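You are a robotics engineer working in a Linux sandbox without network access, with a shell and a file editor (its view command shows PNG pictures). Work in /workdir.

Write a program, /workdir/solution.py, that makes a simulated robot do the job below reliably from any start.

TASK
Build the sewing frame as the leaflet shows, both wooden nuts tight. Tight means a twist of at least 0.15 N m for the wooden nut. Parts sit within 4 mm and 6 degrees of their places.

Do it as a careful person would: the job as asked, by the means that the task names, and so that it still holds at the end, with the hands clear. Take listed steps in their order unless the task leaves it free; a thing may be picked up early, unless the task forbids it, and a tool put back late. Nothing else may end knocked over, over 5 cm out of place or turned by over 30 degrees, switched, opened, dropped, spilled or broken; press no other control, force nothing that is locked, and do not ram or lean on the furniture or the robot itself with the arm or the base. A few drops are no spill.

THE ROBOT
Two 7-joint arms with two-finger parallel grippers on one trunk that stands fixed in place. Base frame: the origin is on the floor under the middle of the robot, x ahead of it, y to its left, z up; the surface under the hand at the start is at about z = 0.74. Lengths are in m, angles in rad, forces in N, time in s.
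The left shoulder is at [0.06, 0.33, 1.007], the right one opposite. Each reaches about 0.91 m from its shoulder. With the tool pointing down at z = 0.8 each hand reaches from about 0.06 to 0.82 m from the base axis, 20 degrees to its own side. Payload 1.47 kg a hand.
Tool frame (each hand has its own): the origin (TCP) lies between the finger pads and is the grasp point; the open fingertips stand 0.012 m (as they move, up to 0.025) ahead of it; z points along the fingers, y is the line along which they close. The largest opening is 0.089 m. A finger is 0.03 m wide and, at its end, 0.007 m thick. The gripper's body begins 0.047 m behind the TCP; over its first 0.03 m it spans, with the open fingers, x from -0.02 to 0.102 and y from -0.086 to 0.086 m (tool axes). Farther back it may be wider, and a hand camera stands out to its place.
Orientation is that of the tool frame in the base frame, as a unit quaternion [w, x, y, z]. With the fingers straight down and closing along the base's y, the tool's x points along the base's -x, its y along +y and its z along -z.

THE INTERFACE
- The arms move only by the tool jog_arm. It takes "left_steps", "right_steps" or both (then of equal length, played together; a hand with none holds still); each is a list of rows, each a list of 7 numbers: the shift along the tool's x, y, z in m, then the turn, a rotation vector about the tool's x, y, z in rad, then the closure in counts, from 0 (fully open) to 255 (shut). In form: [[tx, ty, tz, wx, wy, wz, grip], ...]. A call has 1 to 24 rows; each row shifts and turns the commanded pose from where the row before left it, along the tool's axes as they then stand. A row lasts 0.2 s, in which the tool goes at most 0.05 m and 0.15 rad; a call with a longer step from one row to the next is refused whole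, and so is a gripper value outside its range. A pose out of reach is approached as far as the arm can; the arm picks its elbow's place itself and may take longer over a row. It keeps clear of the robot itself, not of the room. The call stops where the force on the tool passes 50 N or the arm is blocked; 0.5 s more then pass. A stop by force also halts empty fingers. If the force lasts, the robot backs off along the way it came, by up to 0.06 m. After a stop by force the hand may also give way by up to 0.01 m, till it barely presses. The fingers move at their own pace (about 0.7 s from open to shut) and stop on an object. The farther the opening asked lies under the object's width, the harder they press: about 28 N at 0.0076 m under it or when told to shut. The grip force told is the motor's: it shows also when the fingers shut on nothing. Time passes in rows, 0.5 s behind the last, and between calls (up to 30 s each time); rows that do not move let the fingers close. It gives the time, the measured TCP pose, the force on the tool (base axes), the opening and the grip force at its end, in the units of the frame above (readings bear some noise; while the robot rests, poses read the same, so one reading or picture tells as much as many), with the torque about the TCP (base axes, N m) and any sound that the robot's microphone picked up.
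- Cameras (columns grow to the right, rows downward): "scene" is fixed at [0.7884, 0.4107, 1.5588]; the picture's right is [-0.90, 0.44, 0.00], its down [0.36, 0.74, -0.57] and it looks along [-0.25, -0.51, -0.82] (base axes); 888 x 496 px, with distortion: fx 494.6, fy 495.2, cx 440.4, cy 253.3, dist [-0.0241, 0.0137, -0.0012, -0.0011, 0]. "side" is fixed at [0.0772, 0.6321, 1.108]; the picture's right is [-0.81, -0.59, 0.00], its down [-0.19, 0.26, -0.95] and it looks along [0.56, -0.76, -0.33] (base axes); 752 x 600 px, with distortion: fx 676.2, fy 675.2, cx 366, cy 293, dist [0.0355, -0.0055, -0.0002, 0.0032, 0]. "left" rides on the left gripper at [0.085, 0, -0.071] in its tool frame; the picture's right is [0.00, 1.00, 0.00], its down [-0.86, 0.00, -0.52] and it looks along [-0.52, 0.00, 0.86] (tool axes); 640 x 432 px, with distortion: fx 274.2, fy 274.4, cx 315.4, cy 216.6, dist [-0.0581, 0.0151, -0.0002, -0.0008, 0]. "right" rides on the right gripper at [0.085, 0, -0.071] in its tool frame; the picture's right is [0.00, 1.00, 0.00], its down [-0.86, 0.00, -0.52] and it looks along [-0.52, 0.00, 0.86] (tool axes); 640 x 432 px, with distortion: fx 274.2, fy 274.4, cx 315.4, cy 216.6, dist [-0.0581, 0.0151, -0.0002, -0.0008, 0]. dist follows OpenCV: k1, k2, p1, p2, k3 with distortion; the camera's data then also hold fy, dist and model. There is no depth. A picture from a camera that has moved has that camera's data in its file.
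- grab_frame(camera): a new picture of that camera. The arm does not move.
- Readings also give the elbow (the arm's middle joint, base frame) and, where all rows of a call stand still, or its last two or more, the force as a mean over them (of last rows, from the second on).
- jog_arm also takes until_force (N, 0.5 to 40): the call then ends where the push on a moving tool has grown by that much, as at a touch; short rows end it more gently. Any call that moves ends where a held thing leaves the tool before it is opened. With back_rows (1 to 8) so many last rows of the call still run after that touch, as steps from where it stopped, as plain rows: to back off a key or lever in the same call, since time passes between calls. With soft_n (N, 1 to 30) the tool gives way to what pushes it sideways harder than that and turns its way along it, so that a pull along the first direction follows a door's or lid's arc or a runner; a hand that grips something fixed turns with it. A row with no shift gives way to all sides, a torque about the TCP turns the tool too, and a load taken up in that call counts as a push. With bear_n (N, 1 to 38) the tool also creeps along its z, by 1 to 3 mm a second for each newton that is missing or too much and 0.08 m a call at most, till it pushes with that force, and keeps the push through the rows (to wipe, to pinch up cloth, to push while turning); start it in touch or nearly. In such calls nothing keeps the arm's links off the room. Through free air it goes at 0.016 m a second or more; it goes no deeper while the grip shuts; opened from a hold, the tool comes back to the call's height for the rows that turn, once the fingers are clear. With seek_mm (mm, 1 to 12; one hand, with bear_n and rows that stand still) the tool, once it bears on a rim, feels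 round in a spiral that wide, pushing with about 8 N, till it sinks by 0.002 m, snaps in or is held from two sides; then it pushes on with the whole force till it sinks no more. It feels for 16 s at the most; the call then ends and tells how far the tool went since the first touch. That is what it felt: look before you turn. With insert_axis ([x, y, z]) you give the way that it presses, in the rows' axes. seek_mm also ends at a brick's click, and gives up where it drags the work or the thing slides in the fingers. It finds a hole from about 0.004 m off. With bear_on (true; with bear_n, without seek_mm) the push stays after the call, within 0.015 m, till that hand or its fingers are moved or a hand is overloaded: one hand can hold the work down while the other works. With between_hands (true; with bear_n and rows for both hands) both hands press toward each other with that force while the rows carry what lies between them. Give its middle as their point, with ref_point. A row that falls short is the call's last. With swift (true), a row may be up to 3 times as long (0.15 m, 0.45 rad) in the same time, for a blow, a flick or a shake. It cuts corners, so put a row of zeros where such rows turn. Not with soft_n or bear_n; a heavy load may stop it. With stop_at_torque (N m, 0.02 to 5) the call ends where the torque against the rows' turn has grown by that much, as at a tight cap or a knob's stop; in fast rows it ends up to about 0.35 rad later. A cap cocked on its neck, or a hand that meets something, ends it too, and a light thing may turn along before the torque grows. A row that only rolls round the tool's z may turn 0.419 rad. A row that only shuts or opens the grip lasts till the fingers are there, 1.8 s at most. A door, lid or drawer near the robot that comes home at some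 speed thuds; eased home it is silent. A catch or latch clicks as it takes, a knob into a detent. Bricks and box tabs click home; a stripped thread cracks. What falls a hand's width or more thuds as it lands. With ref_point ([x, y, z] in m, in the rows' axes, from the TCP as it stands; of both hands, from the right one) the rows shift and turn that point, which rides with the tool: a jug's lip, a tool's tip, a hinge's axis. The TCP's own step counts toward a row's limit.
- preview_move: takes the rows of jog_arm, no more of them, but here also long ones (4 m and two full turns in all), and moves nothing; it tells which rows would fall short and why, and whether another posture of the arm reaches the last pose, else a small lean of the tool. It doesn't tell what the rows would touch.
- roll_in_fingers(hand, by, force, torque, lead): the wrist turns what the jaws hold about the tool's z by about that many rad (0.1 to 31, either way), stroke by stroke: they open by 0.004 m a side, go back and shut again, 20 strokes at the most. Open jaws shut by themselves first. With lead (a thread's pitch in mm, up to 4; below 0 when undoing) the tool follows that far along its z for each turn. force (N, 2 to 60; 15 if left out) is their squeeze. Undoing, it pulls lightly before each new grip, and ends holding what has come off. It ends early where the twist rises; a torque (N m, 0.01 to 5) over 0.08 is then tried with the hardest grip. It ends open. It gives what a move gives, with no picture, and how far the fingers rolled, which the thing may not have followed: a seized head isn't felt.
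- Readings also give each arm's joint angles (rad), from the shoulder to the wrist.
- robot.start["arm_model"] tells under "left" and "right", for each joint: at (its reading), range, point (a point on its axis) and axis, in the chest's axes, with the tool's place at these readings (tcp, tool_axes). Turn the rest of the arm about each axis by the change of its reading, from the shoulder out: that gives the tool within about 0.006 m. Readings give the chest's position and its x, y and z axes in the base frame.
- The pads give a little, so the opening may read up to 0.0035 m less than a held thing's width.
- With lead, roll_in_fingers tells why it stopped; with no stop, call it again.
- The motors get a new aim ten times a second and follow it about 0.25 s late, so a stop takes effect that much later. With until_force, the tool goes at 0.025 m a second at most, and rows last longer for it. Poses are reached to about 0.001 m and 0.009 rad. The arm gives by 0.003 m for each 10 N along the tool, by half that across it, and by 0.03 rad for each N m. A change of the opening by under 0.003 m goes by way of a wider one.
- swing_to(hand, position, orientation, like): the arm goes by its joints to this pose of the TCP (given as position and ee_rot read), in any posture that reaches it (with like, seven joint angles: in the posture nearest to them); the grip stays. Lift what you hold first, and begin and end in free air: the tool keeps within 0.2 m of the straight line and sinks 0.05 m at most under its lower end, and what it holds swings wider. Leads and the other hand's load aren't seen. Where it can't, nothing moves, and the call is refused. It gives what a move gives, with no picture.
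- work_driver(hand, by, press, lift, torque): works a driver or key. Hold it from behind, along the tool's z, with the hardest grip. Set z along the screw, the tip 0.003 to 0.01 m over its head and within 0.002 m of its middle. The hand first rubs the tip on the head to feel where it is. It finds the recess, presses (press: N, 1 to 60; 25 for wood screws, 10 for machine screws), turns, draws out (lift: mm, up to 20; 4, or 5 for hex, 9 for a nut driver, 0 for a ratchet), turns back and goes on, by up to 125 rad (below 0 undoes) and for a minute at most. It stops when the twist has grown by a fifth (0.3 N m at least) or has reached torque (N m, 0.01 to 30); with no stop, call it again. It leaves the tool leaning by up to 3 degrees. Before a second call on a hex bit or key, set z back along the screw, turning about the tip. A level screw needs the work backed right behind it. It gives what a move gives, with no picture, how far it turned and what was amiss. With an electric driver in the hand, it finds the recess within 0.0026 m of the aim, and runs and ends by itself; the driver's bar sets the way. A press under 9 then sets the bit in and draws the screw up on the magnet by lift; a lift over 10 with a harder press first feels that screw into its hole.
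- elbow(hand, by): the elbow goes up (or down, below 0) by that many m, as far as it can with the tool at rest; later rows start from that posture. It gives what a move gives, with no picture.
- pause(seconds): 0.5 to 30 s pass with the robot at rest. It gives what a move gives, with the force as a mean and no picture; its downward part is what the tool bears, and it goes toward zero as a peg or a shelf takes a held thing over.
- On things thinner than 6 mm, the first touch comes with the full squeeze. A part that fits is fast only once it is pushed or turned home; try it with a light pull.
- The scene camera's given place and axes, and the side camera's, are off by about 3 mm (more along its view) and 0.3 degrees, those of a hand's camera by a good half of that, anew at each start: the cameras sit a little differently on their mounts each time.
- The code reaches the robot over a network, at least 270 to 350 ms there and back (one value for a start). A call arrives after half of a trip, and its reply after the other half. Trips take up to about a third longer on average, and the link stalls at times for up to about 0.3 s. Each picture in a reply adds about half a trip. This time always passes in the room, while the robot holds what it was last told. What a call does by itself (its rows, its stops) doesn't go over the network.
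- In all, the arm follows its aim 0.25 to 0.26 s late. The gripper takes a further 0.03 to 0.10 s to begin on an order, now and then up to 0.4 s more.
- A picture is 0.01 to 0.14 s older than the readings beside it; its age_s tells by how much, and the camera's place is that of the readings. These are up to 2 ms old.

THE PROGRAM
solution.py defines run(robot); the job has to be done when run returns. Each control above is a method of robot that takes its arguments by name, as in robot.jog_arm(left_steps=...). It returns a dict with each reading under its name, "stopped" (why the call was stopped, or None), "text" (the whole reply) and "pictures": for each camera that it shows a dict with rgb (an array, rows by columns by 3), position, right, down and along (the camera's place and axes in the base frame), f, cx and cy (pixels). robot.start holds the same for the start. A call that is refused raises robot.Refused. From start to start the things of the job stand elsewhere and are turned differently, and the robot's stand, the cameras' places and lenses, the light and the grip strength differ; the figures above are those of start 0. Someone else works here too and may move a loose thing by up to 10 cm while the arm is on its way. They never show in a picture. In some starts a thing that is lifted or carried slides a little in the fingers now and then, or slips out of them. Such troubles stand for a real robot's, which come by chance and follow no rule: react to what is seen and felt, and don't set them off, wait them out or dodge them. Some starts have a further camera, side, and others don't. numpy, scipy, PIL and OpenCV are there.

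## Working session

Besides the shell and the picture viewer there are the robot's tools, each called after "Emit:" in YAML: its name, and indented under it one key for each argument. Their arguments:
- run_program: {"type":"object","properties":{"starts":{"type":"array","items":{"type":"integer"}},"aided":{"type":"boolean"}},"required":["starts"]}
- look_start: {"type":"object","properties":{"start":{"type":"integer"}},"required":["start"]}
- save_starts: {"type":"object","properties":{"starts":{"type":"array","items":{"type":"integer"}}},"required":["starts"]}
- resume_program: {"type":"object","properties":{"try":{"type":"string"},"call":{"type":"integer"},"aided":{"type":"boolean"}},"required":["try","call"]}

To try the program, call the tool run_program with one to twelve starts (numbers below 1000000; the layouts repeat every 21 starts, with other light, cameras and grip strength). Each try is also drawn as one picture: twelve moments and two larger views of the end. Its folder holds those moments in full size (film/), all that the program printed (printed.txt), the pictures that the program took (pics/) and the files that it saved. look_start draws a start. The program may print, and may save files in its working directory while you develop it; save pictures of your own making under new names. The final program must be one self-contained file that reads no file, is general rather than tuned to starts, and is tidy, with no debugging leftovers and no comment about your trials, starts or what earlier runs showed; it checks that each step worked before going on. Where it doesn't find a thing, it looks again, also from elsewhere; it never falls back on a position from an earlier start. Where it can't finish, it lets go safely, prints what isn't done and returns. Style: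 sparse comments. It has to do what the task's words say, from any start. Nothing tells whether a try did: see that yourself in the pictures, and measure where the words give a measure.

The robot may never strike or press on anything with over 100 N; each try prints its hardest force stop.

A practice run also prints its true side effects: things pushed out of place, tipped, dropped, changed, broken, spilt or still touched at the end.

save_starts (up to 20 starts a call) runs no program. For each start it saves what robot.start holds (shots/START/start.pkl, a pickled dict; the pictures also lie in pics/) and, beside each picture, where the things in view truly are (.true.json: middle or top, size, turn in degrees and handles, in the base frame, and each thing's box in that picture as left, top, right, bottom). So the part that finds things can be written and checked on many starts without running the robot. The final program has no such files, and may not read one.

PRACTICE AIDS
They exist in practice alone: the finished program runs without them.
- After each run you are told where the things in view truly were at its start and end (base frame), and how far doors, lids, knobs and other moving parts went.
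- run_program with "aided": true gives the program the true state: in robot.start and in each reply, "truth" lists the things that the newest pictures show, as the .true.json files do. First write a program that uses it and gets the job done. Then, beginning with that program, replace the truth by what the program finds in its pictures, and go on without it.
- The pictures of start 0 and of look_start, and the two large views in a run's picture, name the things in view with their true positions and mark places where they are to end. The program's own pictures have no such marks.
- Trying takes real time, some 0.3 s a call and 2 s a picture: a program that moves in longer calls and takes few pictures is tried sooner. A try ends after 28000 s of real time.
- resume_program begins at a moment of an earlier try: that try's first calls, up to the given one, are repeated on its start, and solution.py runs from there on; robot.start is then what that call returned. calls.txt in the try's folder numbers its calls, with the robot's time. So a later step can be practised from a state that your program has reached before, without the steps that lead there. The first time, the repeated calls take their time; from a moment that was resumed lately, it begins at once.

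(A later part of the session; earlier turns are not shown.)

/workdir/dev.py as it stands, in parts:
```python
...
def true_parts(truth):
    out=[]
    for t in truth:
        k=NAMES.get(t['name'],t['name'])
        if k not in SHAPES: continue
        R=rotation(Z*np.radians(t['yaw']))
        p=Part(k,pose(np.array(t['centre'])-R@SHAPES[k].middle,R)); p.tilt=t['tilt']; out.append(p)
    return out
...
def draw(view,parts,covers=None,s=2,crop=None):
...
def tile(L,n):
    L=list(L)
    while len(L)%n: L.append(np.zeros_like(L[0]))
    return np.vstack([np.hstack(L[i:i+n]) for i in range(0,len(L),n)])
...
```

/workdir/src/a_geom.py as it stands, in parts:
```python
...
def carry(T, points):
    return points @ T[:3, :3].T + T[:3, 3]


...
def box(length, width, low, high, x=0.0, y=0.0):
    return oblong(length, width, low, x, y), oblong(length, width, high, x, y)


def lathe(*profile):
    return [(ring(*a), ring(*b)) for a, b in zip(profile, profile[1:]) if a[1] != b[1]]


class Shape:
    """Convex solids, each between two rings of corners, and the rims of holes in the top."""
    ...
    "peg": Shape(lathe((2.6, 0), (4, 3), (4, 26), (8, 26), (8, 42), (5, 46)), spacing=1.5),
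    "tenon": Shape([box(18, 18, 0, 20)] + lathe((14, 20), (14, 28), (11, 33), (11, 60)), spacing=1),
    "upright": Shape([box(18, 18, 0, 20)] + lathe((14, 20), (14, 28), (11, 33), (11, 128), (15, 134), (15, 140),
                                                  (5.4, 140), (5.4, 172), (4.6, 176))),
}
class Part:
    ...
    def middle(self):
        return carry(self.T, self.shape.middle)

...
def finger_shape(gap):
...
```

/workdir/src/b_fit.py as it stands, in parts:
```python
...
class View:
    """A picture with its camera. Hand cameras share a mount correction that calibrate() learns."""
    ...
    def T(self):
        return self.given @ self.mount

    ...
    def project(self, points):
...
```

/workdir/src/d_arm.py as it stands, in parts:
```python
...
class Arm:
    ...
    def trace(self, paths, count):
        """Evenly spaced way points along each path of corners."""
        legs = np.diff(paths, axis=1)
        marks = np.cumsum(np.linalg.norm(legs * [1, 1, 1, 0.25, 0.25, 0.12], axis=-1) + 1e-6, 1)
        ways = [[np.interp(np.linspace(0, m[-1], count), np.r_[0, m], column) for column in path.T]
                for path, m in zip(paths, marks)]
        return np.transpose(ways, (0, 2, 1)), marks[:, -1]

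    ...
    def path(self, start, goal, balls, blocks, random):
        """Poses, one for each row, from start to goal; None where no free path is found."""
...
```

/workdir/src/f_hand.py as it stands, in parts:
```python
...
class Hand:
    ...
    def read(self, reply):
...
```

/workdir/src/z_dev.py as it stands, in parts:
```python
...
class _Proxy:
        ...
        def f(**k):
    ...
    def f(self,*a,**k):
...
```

```bash
cd /workdir && cut -c1-230 runs/009_start16/log.txt | sed -n '18,400p' | grep -v '^< insert' | head -215
```

```text
  #17 pic5 right
  #18 t44 jog_ r n14  [705.3 -139.9 1036.8] F[-0.3, 0.2, -0.3] M[-0.03, -0.02, 0.0] w88.5 q3 0.18 q7 1.0 
  #19 pic6 right
< survey  
     bed [603.0 -4.1 755.0] 0.71 bed true-belief [-0.0 -0.9 0.0] yaw 0.2 tilt 0/0.0
     leaflet [900.8 -71.9 872.5] 0.61 leaflet true-belief [-1.8 2.9 0.5] yaw 0.1 tilt 0/0.0
     peg block [544.4 -236.5 757.0] 0.77 peg block true-belief [0.6 -0.5 0.0] yaw 0.0 tilt 0/0.0
     upright block [645.4 185.3 755.0] 0.77 
     crossbar [484.5 -38.6 748.0] 0.91 crossbar true-belief [0.5 -1.4 0.0] yaw -0.3 tilt 0/0.0
     upright [629.8 249.1 828.0] 0.70 upright true-belief [0.2 -0.1 0.0] yaw 6.6 tilt 0/0.0
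     upright [707.7 267.0 828.0] 0.69 upright true-belief [-0.7 -1.0 0.0] yaw -43.1 tilt 0/0.0
     strip [417.0 -72.0 751.0] 0.81 strip true-belief [-0.0 -1.0 0.0] yaw 0.5 tilt 0/0.0
     book [585.7 315.5 749.0] 0.72 
     nut [500.8 185.1 747.0] 0.94 nut true-belief [0.2 -1.1 0.0] yaw 1.0 tilt 0/0.0
     nut [432.6 154.7 747.0] 0.93 nut true-belief [0.4 -0.7 0.0] yaw -0.3 tilt 0/0.0
     key [434.8 -234.6 777.0] 0.93 key true-belief [0.2 -1.4 0.0] yaw 1.1 tilt 0/0.0
     key [478.9 -235.4 777.0] 0.92 key true-belief [0.1 -0.6 0.0] yaw 0.6 tilt 0/0.0
     key [522.9 -236.1 777.0] 0.78 key true-belief [0.1 -0.9 0.0] yaw 1.4 tilt 0/0.0
     peg [729.5 -156.9 763.0] 0.77 peg true-belief [0.5 -0.1 0.0] yaw 0.0 tilt 0/0.0
     peg [731.9 -60.7 763.0] 0.74 peg true-belief [0.1 -0.3 0.0] yaw 0.0 tilt 0/0.0
     peg [725.1 46.3 763.0] 0.71 peg true-belief [-0.1 -0.3 0.0] yaw 0.0 tilt 0/0.0
    mount [-0.9 2.2 4.7] [-1.9 -2.7 -0.5]
    mount [1.2 0.5 1.1] [1.9 -1.2 4.2]
> take strip[417.0 -72.0 751.0] right cost 0.5 lean 0 w 14
  #20 t60 jog_ r n19  [416.9 -71.9 829.8] F[0.8, -0.7, 0.1] M[0.04, 0.02, 0.02] w27.8 q3 0.58 q7 -0.9 
  #21 t61 elbo r n0 {'by': 0.1} [416.9 -71.8 829.8] F[-0.3, -0.1, -0.5] M[0.0, 0.01, 0.01] w27.8 q3 0.58 q7 -0.9 
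  #22 pic7 right
    fit 1.00 moved [0.8 -0.7 0.0] [0.  0.  0.1] strip true-belief [-0.8 -0.3 0.0] yaw 0.4 tilt 0/0.0
  #23 t63 jog_ r n1  [418.4 -72.5 812.9] F[0.7, 0.3, 0.6] M[-0.02, 0.0, 0.05] w27.8 q3 0.57 q7 -0.9 
  #24 t65 jog_ r n2 {'until_force': 6} [418.1 -73.2 777.5] F[-0.2, 0.0, -0.3] M[-0.01, -0.02, 0.02] w27.8 q3 0.52 q7 -0.8 
  #25 t67 jog_ r n1  [418.1 -73.2 777.8] F[0.5, 0.1, 0.1] M[-0.02, 0.01, 0.02] w14.0 q3 0.52 q7 -0.8 
  #26 t69 jog_ r n6  [418.8 -73.2 828.8] F[0.0, 0.3, -0.5] M[0.0, -0.01, -0.03] w14.0 q3 0.58 q7 -0.9 
< take strip true-belief [0.3 -0.4 -0.0] yaw 0.2 tilt 0/0.2 
> put strip[418.7 -72.6 802.0] right cost 0.5 lean 0 w 14
  #27 t70 jog_ r n5  [556.7 -5.7 846.3] F[0.6, 0.4, -0.1] M[-0.02, 0.03, 0.01] w14.0 q3 0.47 q7 -0.8 
  #28 t72 elbo r n0 {'by': 0.1} [556.9 -6.1 846.3] F[0.7, 0.3, 0.0] M[-0.02, 0.01, -0.03] w14.0 q3 0.27 q7 -0.9 
  #29 pic8 right
    held strip true-belief [1.2 -0.1 -0.1] yaw 0.1 tilt 0/0.1
    fit 0.99 moved [0.3 -0.6 0.0] [ 0.   0.  -0.2] bed true-belief [-0.3 -0.3 0.0] yaw 0.3 tilt 0/0.0
  #30 t74 jog_ r n2  [558.9 -4.6 813.2] F[0.0, -0.7, -0.2] M[0.03, 0.02, 0.03] w14.0 q3 0.26 q7 -0.9 
> insert strip[559.0 -4.2 786.4] right cost 0.5 lean 0 w 14
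  #31 t76 jog_ r n9 {'until_force': 8} [559.3 -4.6 806.5] F[-0.4, 0.2, 0.4] M[-0.05, 0.02, 0.0] w14.0 q3 0.26 q7 -0.9 stopped in row 5 (right hand): the force on the tool changed by as much as was asked; the commanded pose now lie
  #32 t79 jog_ r n9 {'until_force': 15} [559.6 -4.4 806.8] F[-0.7, -0.5, 0.5] M[0.01, 0.03, 0.02] w14.0 q3 0.26 q7 -0.9 stopped in row 9 (right hand): the force on the tool changed by as much as was asked; the commanded pose now l
  #33 t80 jog_ r n1  [559.7 -4.4 806.8] F[0.0, -0.3, 0.4] M[0.0, -0.01, 0.02] w27.9 q3 0.26 q7 -0.9 
  #34 t82 jog_ r n4  [559.9 -4.7 856.6] F[-0.5, 0.1, -0.3] M[-0.03, 0.02, 0.0] w27.9 q3 0.27 q7 -0.9 
  #35 pic9 right
< put strip true-belief [-1.6 -1.1 -11.0] yaw 0.0 tilt 0/0.0 
> take key[522.9 -236.1 777.0] right cost 2.3 lean 0 w 26
  #36 t87 jog_ r n13  [521.4 -236.8 854.2] F[-0.5, -0.6, -0.5] M[-0.01, 0.02, 0.0] w40.1 q3 -0.04 q7 0.2 
  #37 pic10 right
    fit 0.96 moved [-0.5 -0.9 0.0] [0.  0.  0.9] key true-belief [0.6 -0.0 0.0] yaw 0.5 tilt 0/0.0
  #38 t88 jog_ r n1  [522.1 -237.8 839.9] F[0.9, 1.2, 0.2] M[-0.01, 0.07, 0.01] w40.1 q3 -0.04 q7 0.2 
  #39 t91 jog_ r n2 {'until_force': 6} [522.2 -237.7 804.7] F[0.4, 0.5, 0.6] M[-0.01, 0.02, -0.01] w40.1 q3 -0.03 q7 0.2 
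  #40 t92 jog_ r n1  [522.2 -237.6 805.0] F[-0.5, -0.4, 0.4] M[0.0, 0.0, 0.03] w26.4 q3 -0.03 q7 0.2 
  #41 t94 jog_ r n6  [521.3 -236.4 854.7] F[1.0, -0.3, -0.7] M[-0.01, 0.02, 0.01] w26.4 q3 -0.03 q7 0.2 
< take key true-belief [1.5 0.4 0.3] yaw 0.7 tilt 0/0.1 
> put key[521.5 -236.4 826.7] right cost 2.3 lean 0 w 26
  #42 t96 jog_ r n8  [594.4 -59.0 849.1] F[-0.4, -0.3, -0.9] M[-0.01, 0.06, 0.06] w26.4 q3 0.07 q7 0.5 
  #43 pic11 right
    held key true-belief [1.3 -0.6 -0.3] yaw 0.5 tilt 0/0.4
    fit 0.99 moved [-0.8 -0.1 0.0] [0.  0.  0.1] bed true-belief [0.5 -0.2 0.0] yaw 0.2 tilt 0/0.0
  #44 t98 jog_ r n2  [592.7 -60.2 822.3] F[0.0, 0.6, -1.0] M[0.02, -0.02, -0.02] w26.4 q3 0.07 q7 0.5 
> insert key[593.0 -60.0 794.3] right cost 2.3 lean 0 w 26
  #45 t101 jog_ r n11 {'until_force': 8} [593.1 -59.5 801.1] F[-0.1, 0.2, 0.2] M[-0.02, 0.02, 0.02] w26.4 q3 0.06 q7 0.5 stopped in row 11 (right hand): the force on the tool changed by as much as was asked; the commanded pose now
  #46 t104 jog_ r n9 {'until_force': 15} [593.3 -59.5 800.9] F[-3.7, -1.7, 14.1] M[0.0, 0.15, -0.05] w26.4 q3 0.06 q7 0.5 
  #47 t106 jog_ r n1  [593.0 -59.6 800.9] F[0.0, 0.6, 0.6] M[0.03, 0.01, 0.02] w39.9 q3 0.06 q7 0.5 
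  #48 t108 jog_ r n4  [593.0 -59.9 842.5] F[-0.5, 0.2, -0.1] M[-0.02, 0.02, 0.02] w39.9 q3 0.07 q7 0.5 
  #49 pic12 right
< put key true-belief [0.4 -0.6 0.1] yaw 0.3 tilt 0/0.3 
> take key[478.9 -235.4 777.0] right cost 2.5 lean 0 w 26
  #50 t111 jog_ r n7  [478.4 -234.2 855.3] F[0.2, 0.3, -1.0] M[-0.01, -0.02, 0.02] w39.9 q3 -0.01 q7 0.2 
  #51 pic13 right
    fit 0.97 moved [0.0 -1.0 0.0] [0.  0.  0.3] key true-belief [0.1 0.4 0.0] yaw 0.4 tilt 0/0.0
  #52 t112 jog_ r n1  [478.4 -235.8 839.9] F[0.3, -0.3, 0.2] M[0.02, -0.01, 0.03] w39.9 q3 -0.01 q7 0.2 
  #53 t115 jog_ r n2 {'until_force': 6} [478.7 -237.1 804.9] F[0.1, -0.5, 0.3] M[0.03, 0.01, 0.02] w39.9 q3 -0.01 q7 0.2 
  #54 t116 jog_ r n1  [478.9 -237.0 804.9] F[0.3, 0.6, 0.1] M[0.0, 0.01, 0.04] w25.8 q3 -0.01 q7 0.2 
  #55 t118 jog_ r n6  [479.4 -236.1 855.2] F[-0.1, 0.0, 0.0] M[0.03, -0.01, -0.01] w25.8 q3 -0.01 q7 0.2 
< take key true-belief [0.6 0.2 -0.3] yaw 0.3 tilt 0/0.1 
> put key[479.4 -236.2 827.3] right cost 2.5 lean 0 w 26
  #56 t121 jog_ r n11  [592.5 49.7 848.5] F[-0.6, 0.4, -0.1] M[0.0, -0.03, -0.02] w25.8 q3 0.12 q7 0.7 
  #57 pic14 right
    held key true-belief [1.3 -1.1 0.3] yaw -0.6 tilt 0/0.1
    fit 0.92 moved [0.2 -0.0 0.0] [0. 0. 0.] bed true-belief [0.4 -0.1 0.0] yaw 0.2 tilt 0/0.0
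  #58 t123 jog_ r n2  [592.0 50.2 820.6] F[-0.7, -0.6, 0.0] M[0.01, -0.01, -0.02] w25.8 q3 0.12 q7 0.7 
> insert key[592.0 50.1 792.7] right cost 2.5 lean 0 w 26
  #59 t126 jog_ r n11 {'until_force': 8} [592.5 50.4 800.7] F[1.0, 0.9, -0.1] M[0.0, -0.03, -0.03] w25.8 q3 0.12 q7 0.7 stopped in row 11 (right hand): the force on the tool changed by as much as was asked; the commanded pose now 
  #60 t129 jog_ r n9 {'until_force': 15} [592.5 50.6 800.6] F[-3.3, -1.3, 10.8] M[-0.12, 0.13, -0.02] w25.8 q3 0.12 q7 0.7 
  #61 t131 jog_ r n1  [592.2 50.4 800.5] F[-0.4, 0.8, 0.0] M[-0.04, -0.03, -0.03] w40.1 q3 0.12 q7 0.7 
  #62 t132 jog_ r n4  [590.9 49.5 842.1] F[0.6, 0.3, -0.1] M[0.01, 0.01, 0.0] w40.1 q3 0.12 q7 0.7 
  #63 pic15 right
< put key true-belief [0.5 -0.6 0.3] yaw -0.1 tilt 0/0.1 
> take key[434.8 -234.6 777.0] right cost 2.6 lean 0 w 5
  #64 t137 jog_ r n14  [434.5 -235.7 854.4] F[0.2, -0.1, -0.2] M[0.03, -0.01, 0.02] w18.9 q3 0.20 q7 -1.3 
  #65 pic16 right
    fit 0.99 moved [0.9 -0.9 0.0] [0.  0.  1.1] key true-belief [-0.7 -0.5 0.0] yaw -0.1 tilt 0/0.0
  #66 t139 jog_ r n1  [435.8 -235.0 838.6] F[0.1, 0.7, 0.1] M[-0.01, -0.02, -0.04] w18.9 q3 0.20 q7 -1.3 
  #67 t141 jog_ r n2 {'until_force': 6} [435.3 -234.4 804.5] F[-1.0, 0.6, 0.1] M[-0.01, 0.0, -0.02] w18.9 q3 0.20 q7 -1.3 
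  #68 t142 jog_ r n1  [435.3 -234.5 804.7] F[0.7, -0.1, -0.4] M[-0.03, -0.03, 0.02] w4.8 q3 0.20 q7 -1.3 
  #69 t144 jog_ r n6  [435.7 -234.9 854.4] F[-0.6, 0.1, 0.4] M[0.0, 0.0, -0.03] w4.8 q3 0.20 q7 -1.3 
< take key true-belief [0.4 -0.1 0.3] yaw 0.1 tilt 0/0.2 
> put key[435.6 -235.9 826.7] right cost 2.6 lean 0 w 5
  #70 t147 jog_ r n10  [594.4 -4.4 849.1] F[0.3, -0.2, 0.5] M[-0.03, 0.03, -0.01] w4.8 q3 0.28 q7 -0.9 
  #71 pic17 right
    held key true-belief [1.1 -0.2 0.3] yaw 0.3 tilt 0/0.3
    fit 0.99 moved [0.6 0.6 0.0] [ 0.   0.  -0.1] bed true-belief [-0.2 -0.7 0.0] yaw 0.3 tilt 0/0.0
  #72 t149 jog_ r n2  [593.3 -3.3 821.2] F[-0.8, -0.3, -1.3] M[0.01, -0.02, -0.01] w4.8 q3 0.27 q7 -0.9 
> insert key[593.5 -4.5 793.5] right cost 2.6 lean 0 w 5
  #73 t152 jog_ r n11 {'until_force': 8} [593.7 -3.6 800.5] F[-0.6, -0.4, -0.8] M[-0.03, -0.01, -0.01] w4.8 q3 0.27 q7 -0.9 stopped in row 10 (right hand): the force on the tool changed by as much as was asked; the commanded pose 
  #74 t155 jog_ r n9 {'until_force': 15} [593.9 -3.5 800.4] F[-4.5, -5.1, 12.0] M[-0.2, 0.16, 0.05] w4.8 q3 0.27 q7 -0.9 
  #75 t156 jog_ r n1  [593.8 -3.6 800.4] F[0.1, 0.2, -0.2] M[0.0, -0.02, 0.01] w18.4 q3 0.27 q7 -0.9 
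  #76 t158 jog_ r n4  [592.7 -1.7 842.5] F[-0.2, -0.5, -0.7] M[-0.01, -0.01, -0.01] w18.4 q3 0.29 q7 -0.9 
  #77 pic18 right
< put key true-belief [0.1 -0.5 0.3] yaw 0.4 tilt 0/0.1 
> study upright[707.7 267.0 828.0] 
  #78 t164 jog_ r n19  [330.3 -322.5 1111.0] F[0.4, -0.4, -0.4] M[0.05, -0.03, 0.01] w18.4 q3 0.04 q7 -0.0 
  #79 t170 jog_ l n24  [698.2 317.1 907.0] F[0.1, 0.4, -0.3] M[0.01, 0.02, 0.02] w88.8 q3 -0.08 q7 1.1 
  #80 t172 jog_ l n2  [711.4 318.6 856.5] F[0.3, -0.6, 0.1] M[-0.05, -0.02, 0.02] w88.8 q3 -0.07 q7 1.1 
  #81 pic19 left
    fit 0.59 moved [0.2 -4.1 0.0] [0.  0.  1.3] upright true-belief [-0.9 3.1 0.0] yaw -44.3 tilt 0/0.0
    fit 0.73 moved [0.1 -0.0 0.0] [ 0.   0.  33.5] 
< study upright true-belief [-1.0 3.1 0.0] yaw 12.2 tilt 0/0.0 
> take upright[708.0 262.9 828.0] left cost 0.5 lean 0 w 11
  #82 t177 jog_ l n20  [708.7 264.4 957.7] F[-0.1, 0.4, 0.4] M[-0.02, -0.01, -0.01] w25.0 q3 -0.01 q7 0.1 
  #83 pic20 left
    fit 0.79 moved [-1.7 3.4 0.0] [0. 0. 0.] upright true-belief [0.7 -0.3 0.0] yaw 12.2 tilt 0/0.0
  #84 t179 jog_ l n1  [706.5 268.0 941.9] F[0.0, -0.3, -0.1] M[0.01, -0.02, 0.03] w25.0 q3 -0.01 q7 0.1 
  #85 t181 jog_ l n2 {'until_force': 6} [706.0 266.3 907.7] F[0.6, -1.3, 0.1] M[0.02, -0.01, -0.02] w25.0 q3 -0.01 q7 0.1 
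  #86 t183 jog_ l n1  [706.1 266.7 907.4] F[1.0, 0.0, 0.4] M[-0.01, -0.03, -0.06] w11.3 q3 -0.01 q7 0.1 
  #87 t185 jog_ l n6  [706.9 266.3 956.9] F[0.1, 0.0, -0.9] M[0.04, 0.01, -0.03] w11.3 q3 -0.01 q7 0.1 
< take upright true-belief [1.0 -0.5 0.5] yaw 12.3 tilt 0/0.2 
> put upright[707.0 266.5 877.5] left cost 0.5 lean 0 w 11
  #88 t188 jog_ l n11  [578.7 111.1 966.7] F[0.1, 0.6, 0.1] M[0.03, -0.01, -0.01] w11.3 q3 0.13 q7 -0.1 
  #89 pic21 left
    held upright true-belief [0.3 -0.1 -0.4] yaw 13.0 tilt 0/0.3
    fit 0.99 moved [-0.3 -0.6 0.0] [0.  0.  0.1] bed true-belief [0.1 -0.1 0.0] yaw 0.1 tilt 0/0.0
  #90 t190 jog_ l n2  [579.0 111.5 942.9] F[-0.8, 0.2, -0.6] M[0.01, -0.02, 0.0] w11.3 q3 0.13 q7 -0.1 
> insert upright[579.5 111.2 863.5] left cost 0.5 lean 0 w 11
  #91 t192 jog_ l n12 {'until_force': 8} [579.1 109.4 936.9] F[-0.7, 0.1, -0.2] M[0.01, -0.01, -0.01] w11.3 q3 0.13 q7 -0.1 stopped in row 6 (left hand): the force on the tool changed by as much as was asked; the commanded pose no
  #92 t195 jog_ l n9 {'until_force': 15} [580.5 109.0 935.6] F[-0.8, 0.7, 7.8] M[0.08, 0.18, -0.07] w11.3 q3 0.13 q7 -0.1 
  #93 t196 jog_ l n1  [580.4 109.0 935.5] F[-0.3, 0.2, 0.3] M[-0.05, -0.03, 0.0] w25.2 q3 0.13 q7 -0.1 
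  #94 t198 jog_ l n4  [579.4 110.5 978.7] F[0.8, 0.2, 0.1] M[-0.01, -0.01, 0.0] w25.2 q3 0.14 q7 -0.1 
  #95 pic22 left
< put upright true-belief [-2.1 1.2 -20.2] yaw 0.1 tilt 0/0.3 
> study upright[629.8 249.1 828.0] 
  #96 t205 jog_ l n23  [637.6 319.7 897.9] F[-0.5, 0.2, -0.3] M[-0.04, 0.03, -0.01] w25.2 q3 -0.15 q7 1.1 
  #97 pic23 left
    fit 0.72 moved [0.2 -2.6 0.0] [0.  0.  2.6] upright true-belief [0.0 2.5 0.0] yaw 3.9 tilt 0/0.0
    fit 0.78 moved [0.2 0.1 0.0] [0.  0.  3.5] 
< study upright true-belief [-0.2 2.5 0.0] yaw 0.4 tilt 0/0.0 
> take upright[630.2 246.5 828.0] left cost 0.7 lean 10 w 11
  #98 t211 jog_ l n21  [629.2 246.3 960.3] F[1.3, -0.1, 0.5] M[-0.05, 0.04, 0.01] w25.2 q3 0.10 q7 -0.7 
  #99 pic24 left
    fit 0.77 moved [-1.0 2.9 0.0] [0. 0. 0.] upright true-belief [0.8 -0.5 0.0] yaw 0.4 tilt 0/0.0
  #100 t213 jog_ l n1  [628.8 250.2 946.5] F[-0.4, 0.0, -0.7] M[0.01, 0.0, 0.01] w25.2 q3 0.09 q7 -0.7 
  #101 t215 jog_ l n2 {'until_force': 6} [629.1 250.8 911.2] F[-0.5, -0.1, -0.2] M[0.0, 0.0, 0.02] w25.2 q3 0.09 q7 -0.7 
  #102 t216 jog_ l n1  [628.9 250.6 911.3] F[-0.2, -0.3, -0.6] M[0.0, -0.01, 0.02] w11.2 q3 0.09 q7 -0.7 
  #103 t218 jog_ l n6  [628.5 249.8 960.2] F[0.1, 0.4, -0.3] M[0.0, 0.02, -0.03] w11.2 q3 0.10 q7 -0.7 
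< take upright true-belief [-0.2 -0.3 0.1] yaw 0.6 tilt 0/0.1 
> put upright[629.2 249.3 876.9] left cost 0.7 lean 10 w 11
  #104 t223 jog_ l n17  [583.5 -120.2 972.8] F[0.6, -0.9, -0.2] M[-0.03, -0.02, 0.01] w11.2 q3 0.22 q7 0.0 
  #105 pic25 left
    held upright true-belief [-0.5 -0.1 0.1] yaw 0.2 tilt 0/0.2
    fit 0.97 moved [0.3 0.2 0.0] [ 0.   0.  -0.1] bed true-belief [-0.3 -0.3 0.0] yaw 0.2 tilt 0/0.0
  #106 t224 jog_ l n2  [582.0 -119.9 946.7] F[-0.1, -0.2, -0.5] M[-0.04, -0.02, 0.04] w11.2 q3 0.22 q7 0.0 
> insert upright[582.8 -120.3 863.4] left cost 0.7 lean 10 w 11
  #107 t228 jog_ l n12 {'until_force': 8} [582.2 -119.2 919.3] F[-0.8, 1.3, 6.8] M[0.03, 0.09, 0.02] w11.2 q3 0.21 q7 0.0 
  #108 t230 jog_ l n9 {'until_force': 15} [583.4 -121.0 919.3] F[-2.0, 0.3, 15.0] M[0.1, 0.1, 0.0] w11.2 q3 0.21 q7 0.0 
  #109 t232 jog_ l n1  [583.2 -120.9 919.2] F[0.2, 0.5, 0.0] M[-0.04, -0.02, 0.01] w25.2 q3 0.21 q7 0.0 
  #110 t234 jog_ l n4  [582.6 -118.2 955.1] F[0.0, 0.6, 0.6] M[0.0, 0.0, 0.0] w25.2 q3 0.22 q7 0.0 
  #111 pic26 left
< put upright true-belief [-1.9 2.3 -0.0] yaw 0.3 tilt 0/0.7 
> take crossbar[484.5 -38.6 748.0] right cost 2.7 lean 10 w 30
  #112 t240 jog_ l n20  [327.3 319.2 1110.9] F[0.1, 0.3, -0.3] M[0.03, 0.01, 0.0] w25.2 q3 -0.07 q7 0.1 
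  #113 t244 jog_ r n18  [484.1 -43.3 818.9] F[-0.1, 0.8, -0.4] M[-0.02, 0.01, 0.02] w43.9 q3 0.21 q7 -1.1 
  #114 pic27 right
    fit 0.99 moved [0.2 -0.6 0.0] [ 0.  0. -0.] crossbar true-belief [0.3 -0.9 0.0] yaw -0.2 tilt 0/0.0
  #115 t246 jog_ r n1  [483.3 -44.7 804.1] F[0.2, -0.5, -0.6] M[0.02, -0.03, 0.0] w43.9 q3 0.21 q7 -1.1 
  #116 t248 jog_ r n2 {'until_force': 6} [485.0 -44.0 769.5] F[-0.6, -0.5, -0.1] M[0.02, -0.01, 0.01] w43.9 q3 0.20 q7 -1.1 
  #117 t250 jog_ r n1  [484.8 -44.0 769.7] F[0.3, 0.9, 0.1] M[-0.01, 0.02, 0.02] w30.0 q3 0.20 q7 -1.1 
  #118 t252 jog_ r n6  [484.0 -44.2 819.8] F[-0.2, 0.6, 0.1] M[0.0, 0.01, 0.02] w30.0 q3 0.22 q7 -1.1 
< take crossbar true-belief [-0.2 -0.6 -0.1] yaw -0.1 tilt 0/0.1 
> put crossbar[484.2 -39.4 798.1] right cost 2.7 lean 10 w 30
  #119 t255 jog_ r n12  [581.5 -9.0 970.0] F[-0.2, 0.0, -1.2] M[-0.02, -0.02, -0.01] w30.0 q3 0.22 q7 -1.1 
  #120 pic28 right
    held crossbar true-belief [0.6 -0.8 0.2] yaw 0.1 tilt 0/0.1
    fit 0.98 moved [-0.5 0.1 0.0] [ 0.  0. -0.] bed true-belief [0.2 -0.4 0.0] yaw 0.2 tilt 0/0.0
  #121 t257 jog_ r n1  [580.6 -9.1 959.6] F[0.1, 0.1, 0.1] M[-0.03, 0.02, -0.04] w30.0 q3 0.22 q7 -1.1 
> insert crossbar[580.5 -4.3 937.9] right cost 2.7 lean 10 w 30
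  #122 t261 jog_ r n17 {'until_force': 8} [579.8 -10.0 919.7] F[0.2, 0.0, 0.4] M[-0.13, -0.03, 0.03] w30.0 q3 0.22 q7 -1.1 stopped in row 17 (right hand): the force on the tool changed by as much as was asked; the commanded pose n
  #123 t264 jog_ r n9 {'until_force': 15} [580.8 -9.8 920.0] F[-2.2, -1.4, 10.9] M[-0.12, 0.18, 0.05] w30.0 q3 0.22 q7 -1.1 
  #124 t266 jog_ r n1  [580.7 -9.8 919.8] F[-0.3, -0.8, -0.1] M[0.0, 0.01, 0.06] w43.6 q3 0.22 q7 -1.1 
  #125 t267 jog_ r n4  [580.4 -10.2 960.7] F[0.0, 0.3, -0.6] M[-0.02, 0.04, 0.0] w43.6 q3 0.23 q7 -1.1 
  #126 pic29 right
< put crossbar true-belief [0.2 -0.1 -0.3] yaw 0.1 tilt 0/0.3 
> take nut[432.6 154.7 747.0] right cost 2.5 lean 0 w 37
  #127 t272 jog_ r n17  [433.3 153.6 817.4] F[1.5, 0.0, 0.5] M[0.02, 0.02, 0.02] w51.1 q3 0.10 q7 0.7 
  #128 pic30 right
    fit 0.99 moved [-1.0 -1.3 0.0] [ 0.   0.  -0.9] nut true-belief [1.4 0.6 0.0] yaw 0.6 tilt 0/0.0
  #129 t274 jog_ r n1  [431.6 153.8 801.5] F[0.7, -0.3, 1.1] M[0.02, 0.02, -0.03] w50.4 q3 0.09 q7 0.7 
  #130 t276 jog_ r n2 {'until_force': 6} [431.5 152.4 766.1] F[0.5, 0.1, -0.3] M[0.02, -0.01, 0.01] w50.4 q3 0.09 q7 0.7 
  #131 t278 jog_ r n1  [431.5 152.4 766.6] F[0.6, -0.5, 0.5] M[-0.02, 0.02, -0.01] w39.4 q3 0.09 q7 0.7 
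< TROUBLE take missed nut true-belief [1.4 -0.4 0.0] yaw -0.4 tilt 0/0.0
Traceback (most recent call last):
  File "solution.py", line 1203, in run
    try: _run(_Proxy(robot))
         ~~~~^^^^^^^^^^^^^^^
  File "solution.py", line 1131, in run
    Job(robot).build()
    ~~~~~~~~~~~~~~~~^^
  File "solution.py", line 1125, in build
    self.take(plan)
    ~~~~~~~~~^^^^^^
  File "solution.py", line 1176, in f
    try: r=g(self,*a,**k)
           ~^^^^^^^^^^^^^
```

View /workdir/runs/009_start16/film.png

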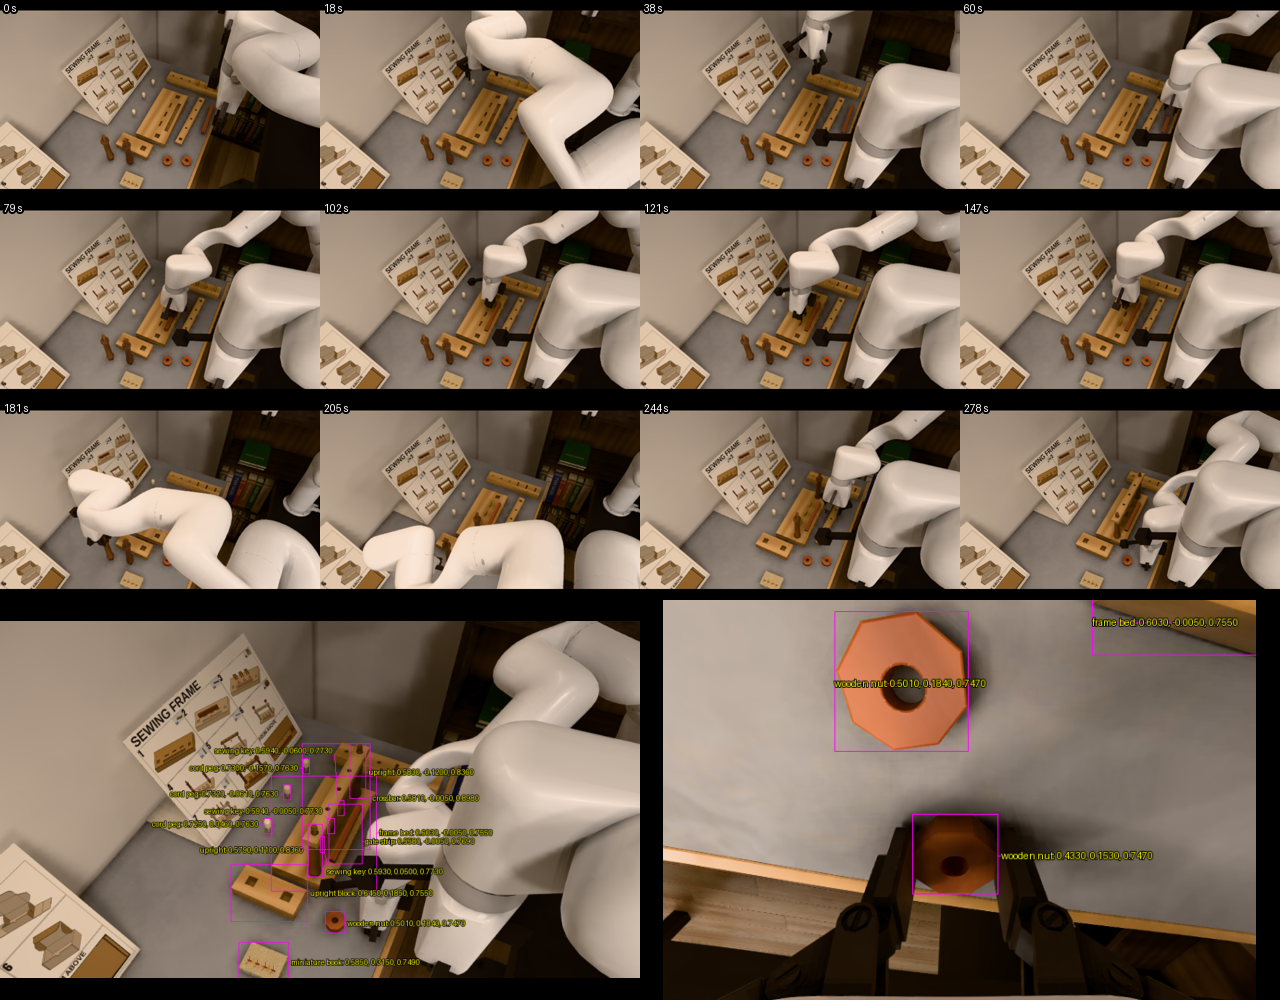

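```bash
cd /workdir && ls runs/009_start16/pics | head -12; cat runs/009_start16/pics/*left.json | head -c 500; grep -m2 'stopped' runs/009_start16/log.txt | cut -c120-; cat >> dev.py <<'EOF'
class Run:
    def __init__(s,d):
        s.d=d=glob.glob(f'/workdir/runs/{d}*')[0]
        s.ev=pickle.load(open(d+'/trace.pkl','rb'))
        s.files=[f for f in sorted(glob.glob(d+'/pics/*.png'),key=lambda f:int(os.path.basename(f).split('_')[0])) if not os.path.basename(f).startswith('000') and ('left' in f or 'right' in f)]
        s.pics=[e for e in s.ev if e['tag'].startswith('pic')]
    def parts(s,e): 
        P=[Part(k,T.copy()) for k,T,_ in e['parts']]
        for p,(_,_,d) in zip(P,e['parts']): p.done=d
        return P
    def last(s,n): return [e for e in s.ev if e['pics']==n][-1]
    def get(s,n,mount=None):
        e=[e for e in s.pics if e['pics']==n][0]; h=e['tag'][4:]; f=s.files[n-1]; assert h in f
        j=json.load(open(f[:-4]+'.json')); j['rgb']=cv2.imread(f)[:,:,::-1]
        H=e['hands'][h]
        if mount is None: mount=s.ev[-1]['hands'][h]['mount'] if n<7 else H['mount']
        v=View(j,mount,Part('fingers',H['T'],finger_shape(H['gap']))); v.hand=h; v.H=H; v.e=e
        P=s.parts(e); v.load=P[H['load']] if H['load'] is not None else None
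        return v,P
EOF
python - <<'EOF'
s=open('/workdir/src/a_geom.py').read()
s=s.replace('Shape([box(18, 18, 0, 20)] + lathe((14, 20), (14, 28), (11, 33), (11, 60))','Shape([box(18, 18, 0, 22)] + lathe((14, 22), (14, 30), (11, 35), (11, 60))')
s=s.replace('''Shape([box(18, 18, 0, 20)] + lathe((14, 20), (14, 28), (11, 33), (11, 128), (15, 134), (15, 140),
                                                  (5.4, 140),''','''Shape([box(18, 18, 0, 22)] + lathe((14, 22), (14, 30), (11, 35), (11, 130), (15, 136), (15, 142),
                                                  (5.4, 142),''')
open('/workdir/src/a_geom.py','w').write(s)
EOF
cat > t10.py <<'EOF'
from dev import *
R=Run('009'); L=[]
for n in (19,23):
    v,P=R.get(n); TP=true_parts(v.e['truth'])
    p=min([p for p in TP if p.kind=='upright'],key=lambda p:np.linalg.norm(v.project(p.T[:3,3])-[320,170]))
    L+=[draw(v,[],s=4,crop=(carry(p.T,Z*.02),180)),draw(v,[p],TP,s=4,crop=(carry(p.T,Z*.02),180))]
v,P=R.get(30); p=min([p for p in P if p.kind=='nut'],key=lambda p:p.middle[0]); L.append(draw(v,[p],P,s=3,crop=(p.middle,180)))
for n in (8,11,17,21,28):
    v,P=R.get(n); im=draw(v,[v.load,P[0]],P,s=1); L.append(cv2.resize(im[:,104:536],(360,360),interpolation=cv2.INTER_AREA))
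cv2.imwrite('v/a.png',tile(L,5))
EOF
python t10.py
```

```text
000_left.json
000_left.png
000_right.json
000_right.png
000_scene.json
000_scene.png
000_side.json
000_side.png
007_left.json
007_left.png
011_left.json
011_left.png
{"position": [0.2818, 0.1369, 1.1622], "right": [-0.001, 1.0, 0.0009], "down": [0.8557, 0.0003, 0.5175], "along": [0.5175, 0.0013, -0.8557], "f": 274.2, "cx": 315.4, "cy": 216.6, "fy": 274.4, "dist": [-0.0581, 0.0151, -0.0002, -0.0008, 0], "model": "radial", "age_s": 0.023}{"position": [0.4997, 0.217, 1.123], "right": [0.9235, -0.3835, -0.0026], "down": [-0.3538, -0.8545, 0.3803], "along": [-0.148, -0.3504, -0.9249], "f": 274.2, "cx": 315.4, "cy": 216.6, "fy": 274.4, "dist": [-0.0581, 0.0151, -0topped in row 5 (right hand): the force on the tool changed by as much as was asked; the commanded pose now lies on the row's line, as far along as the tool got
 stopped in row 9 (right hand): the force on the tool changed by as much as was asked; the commanded pose now lies on the row's line, as far along as the tool got
```

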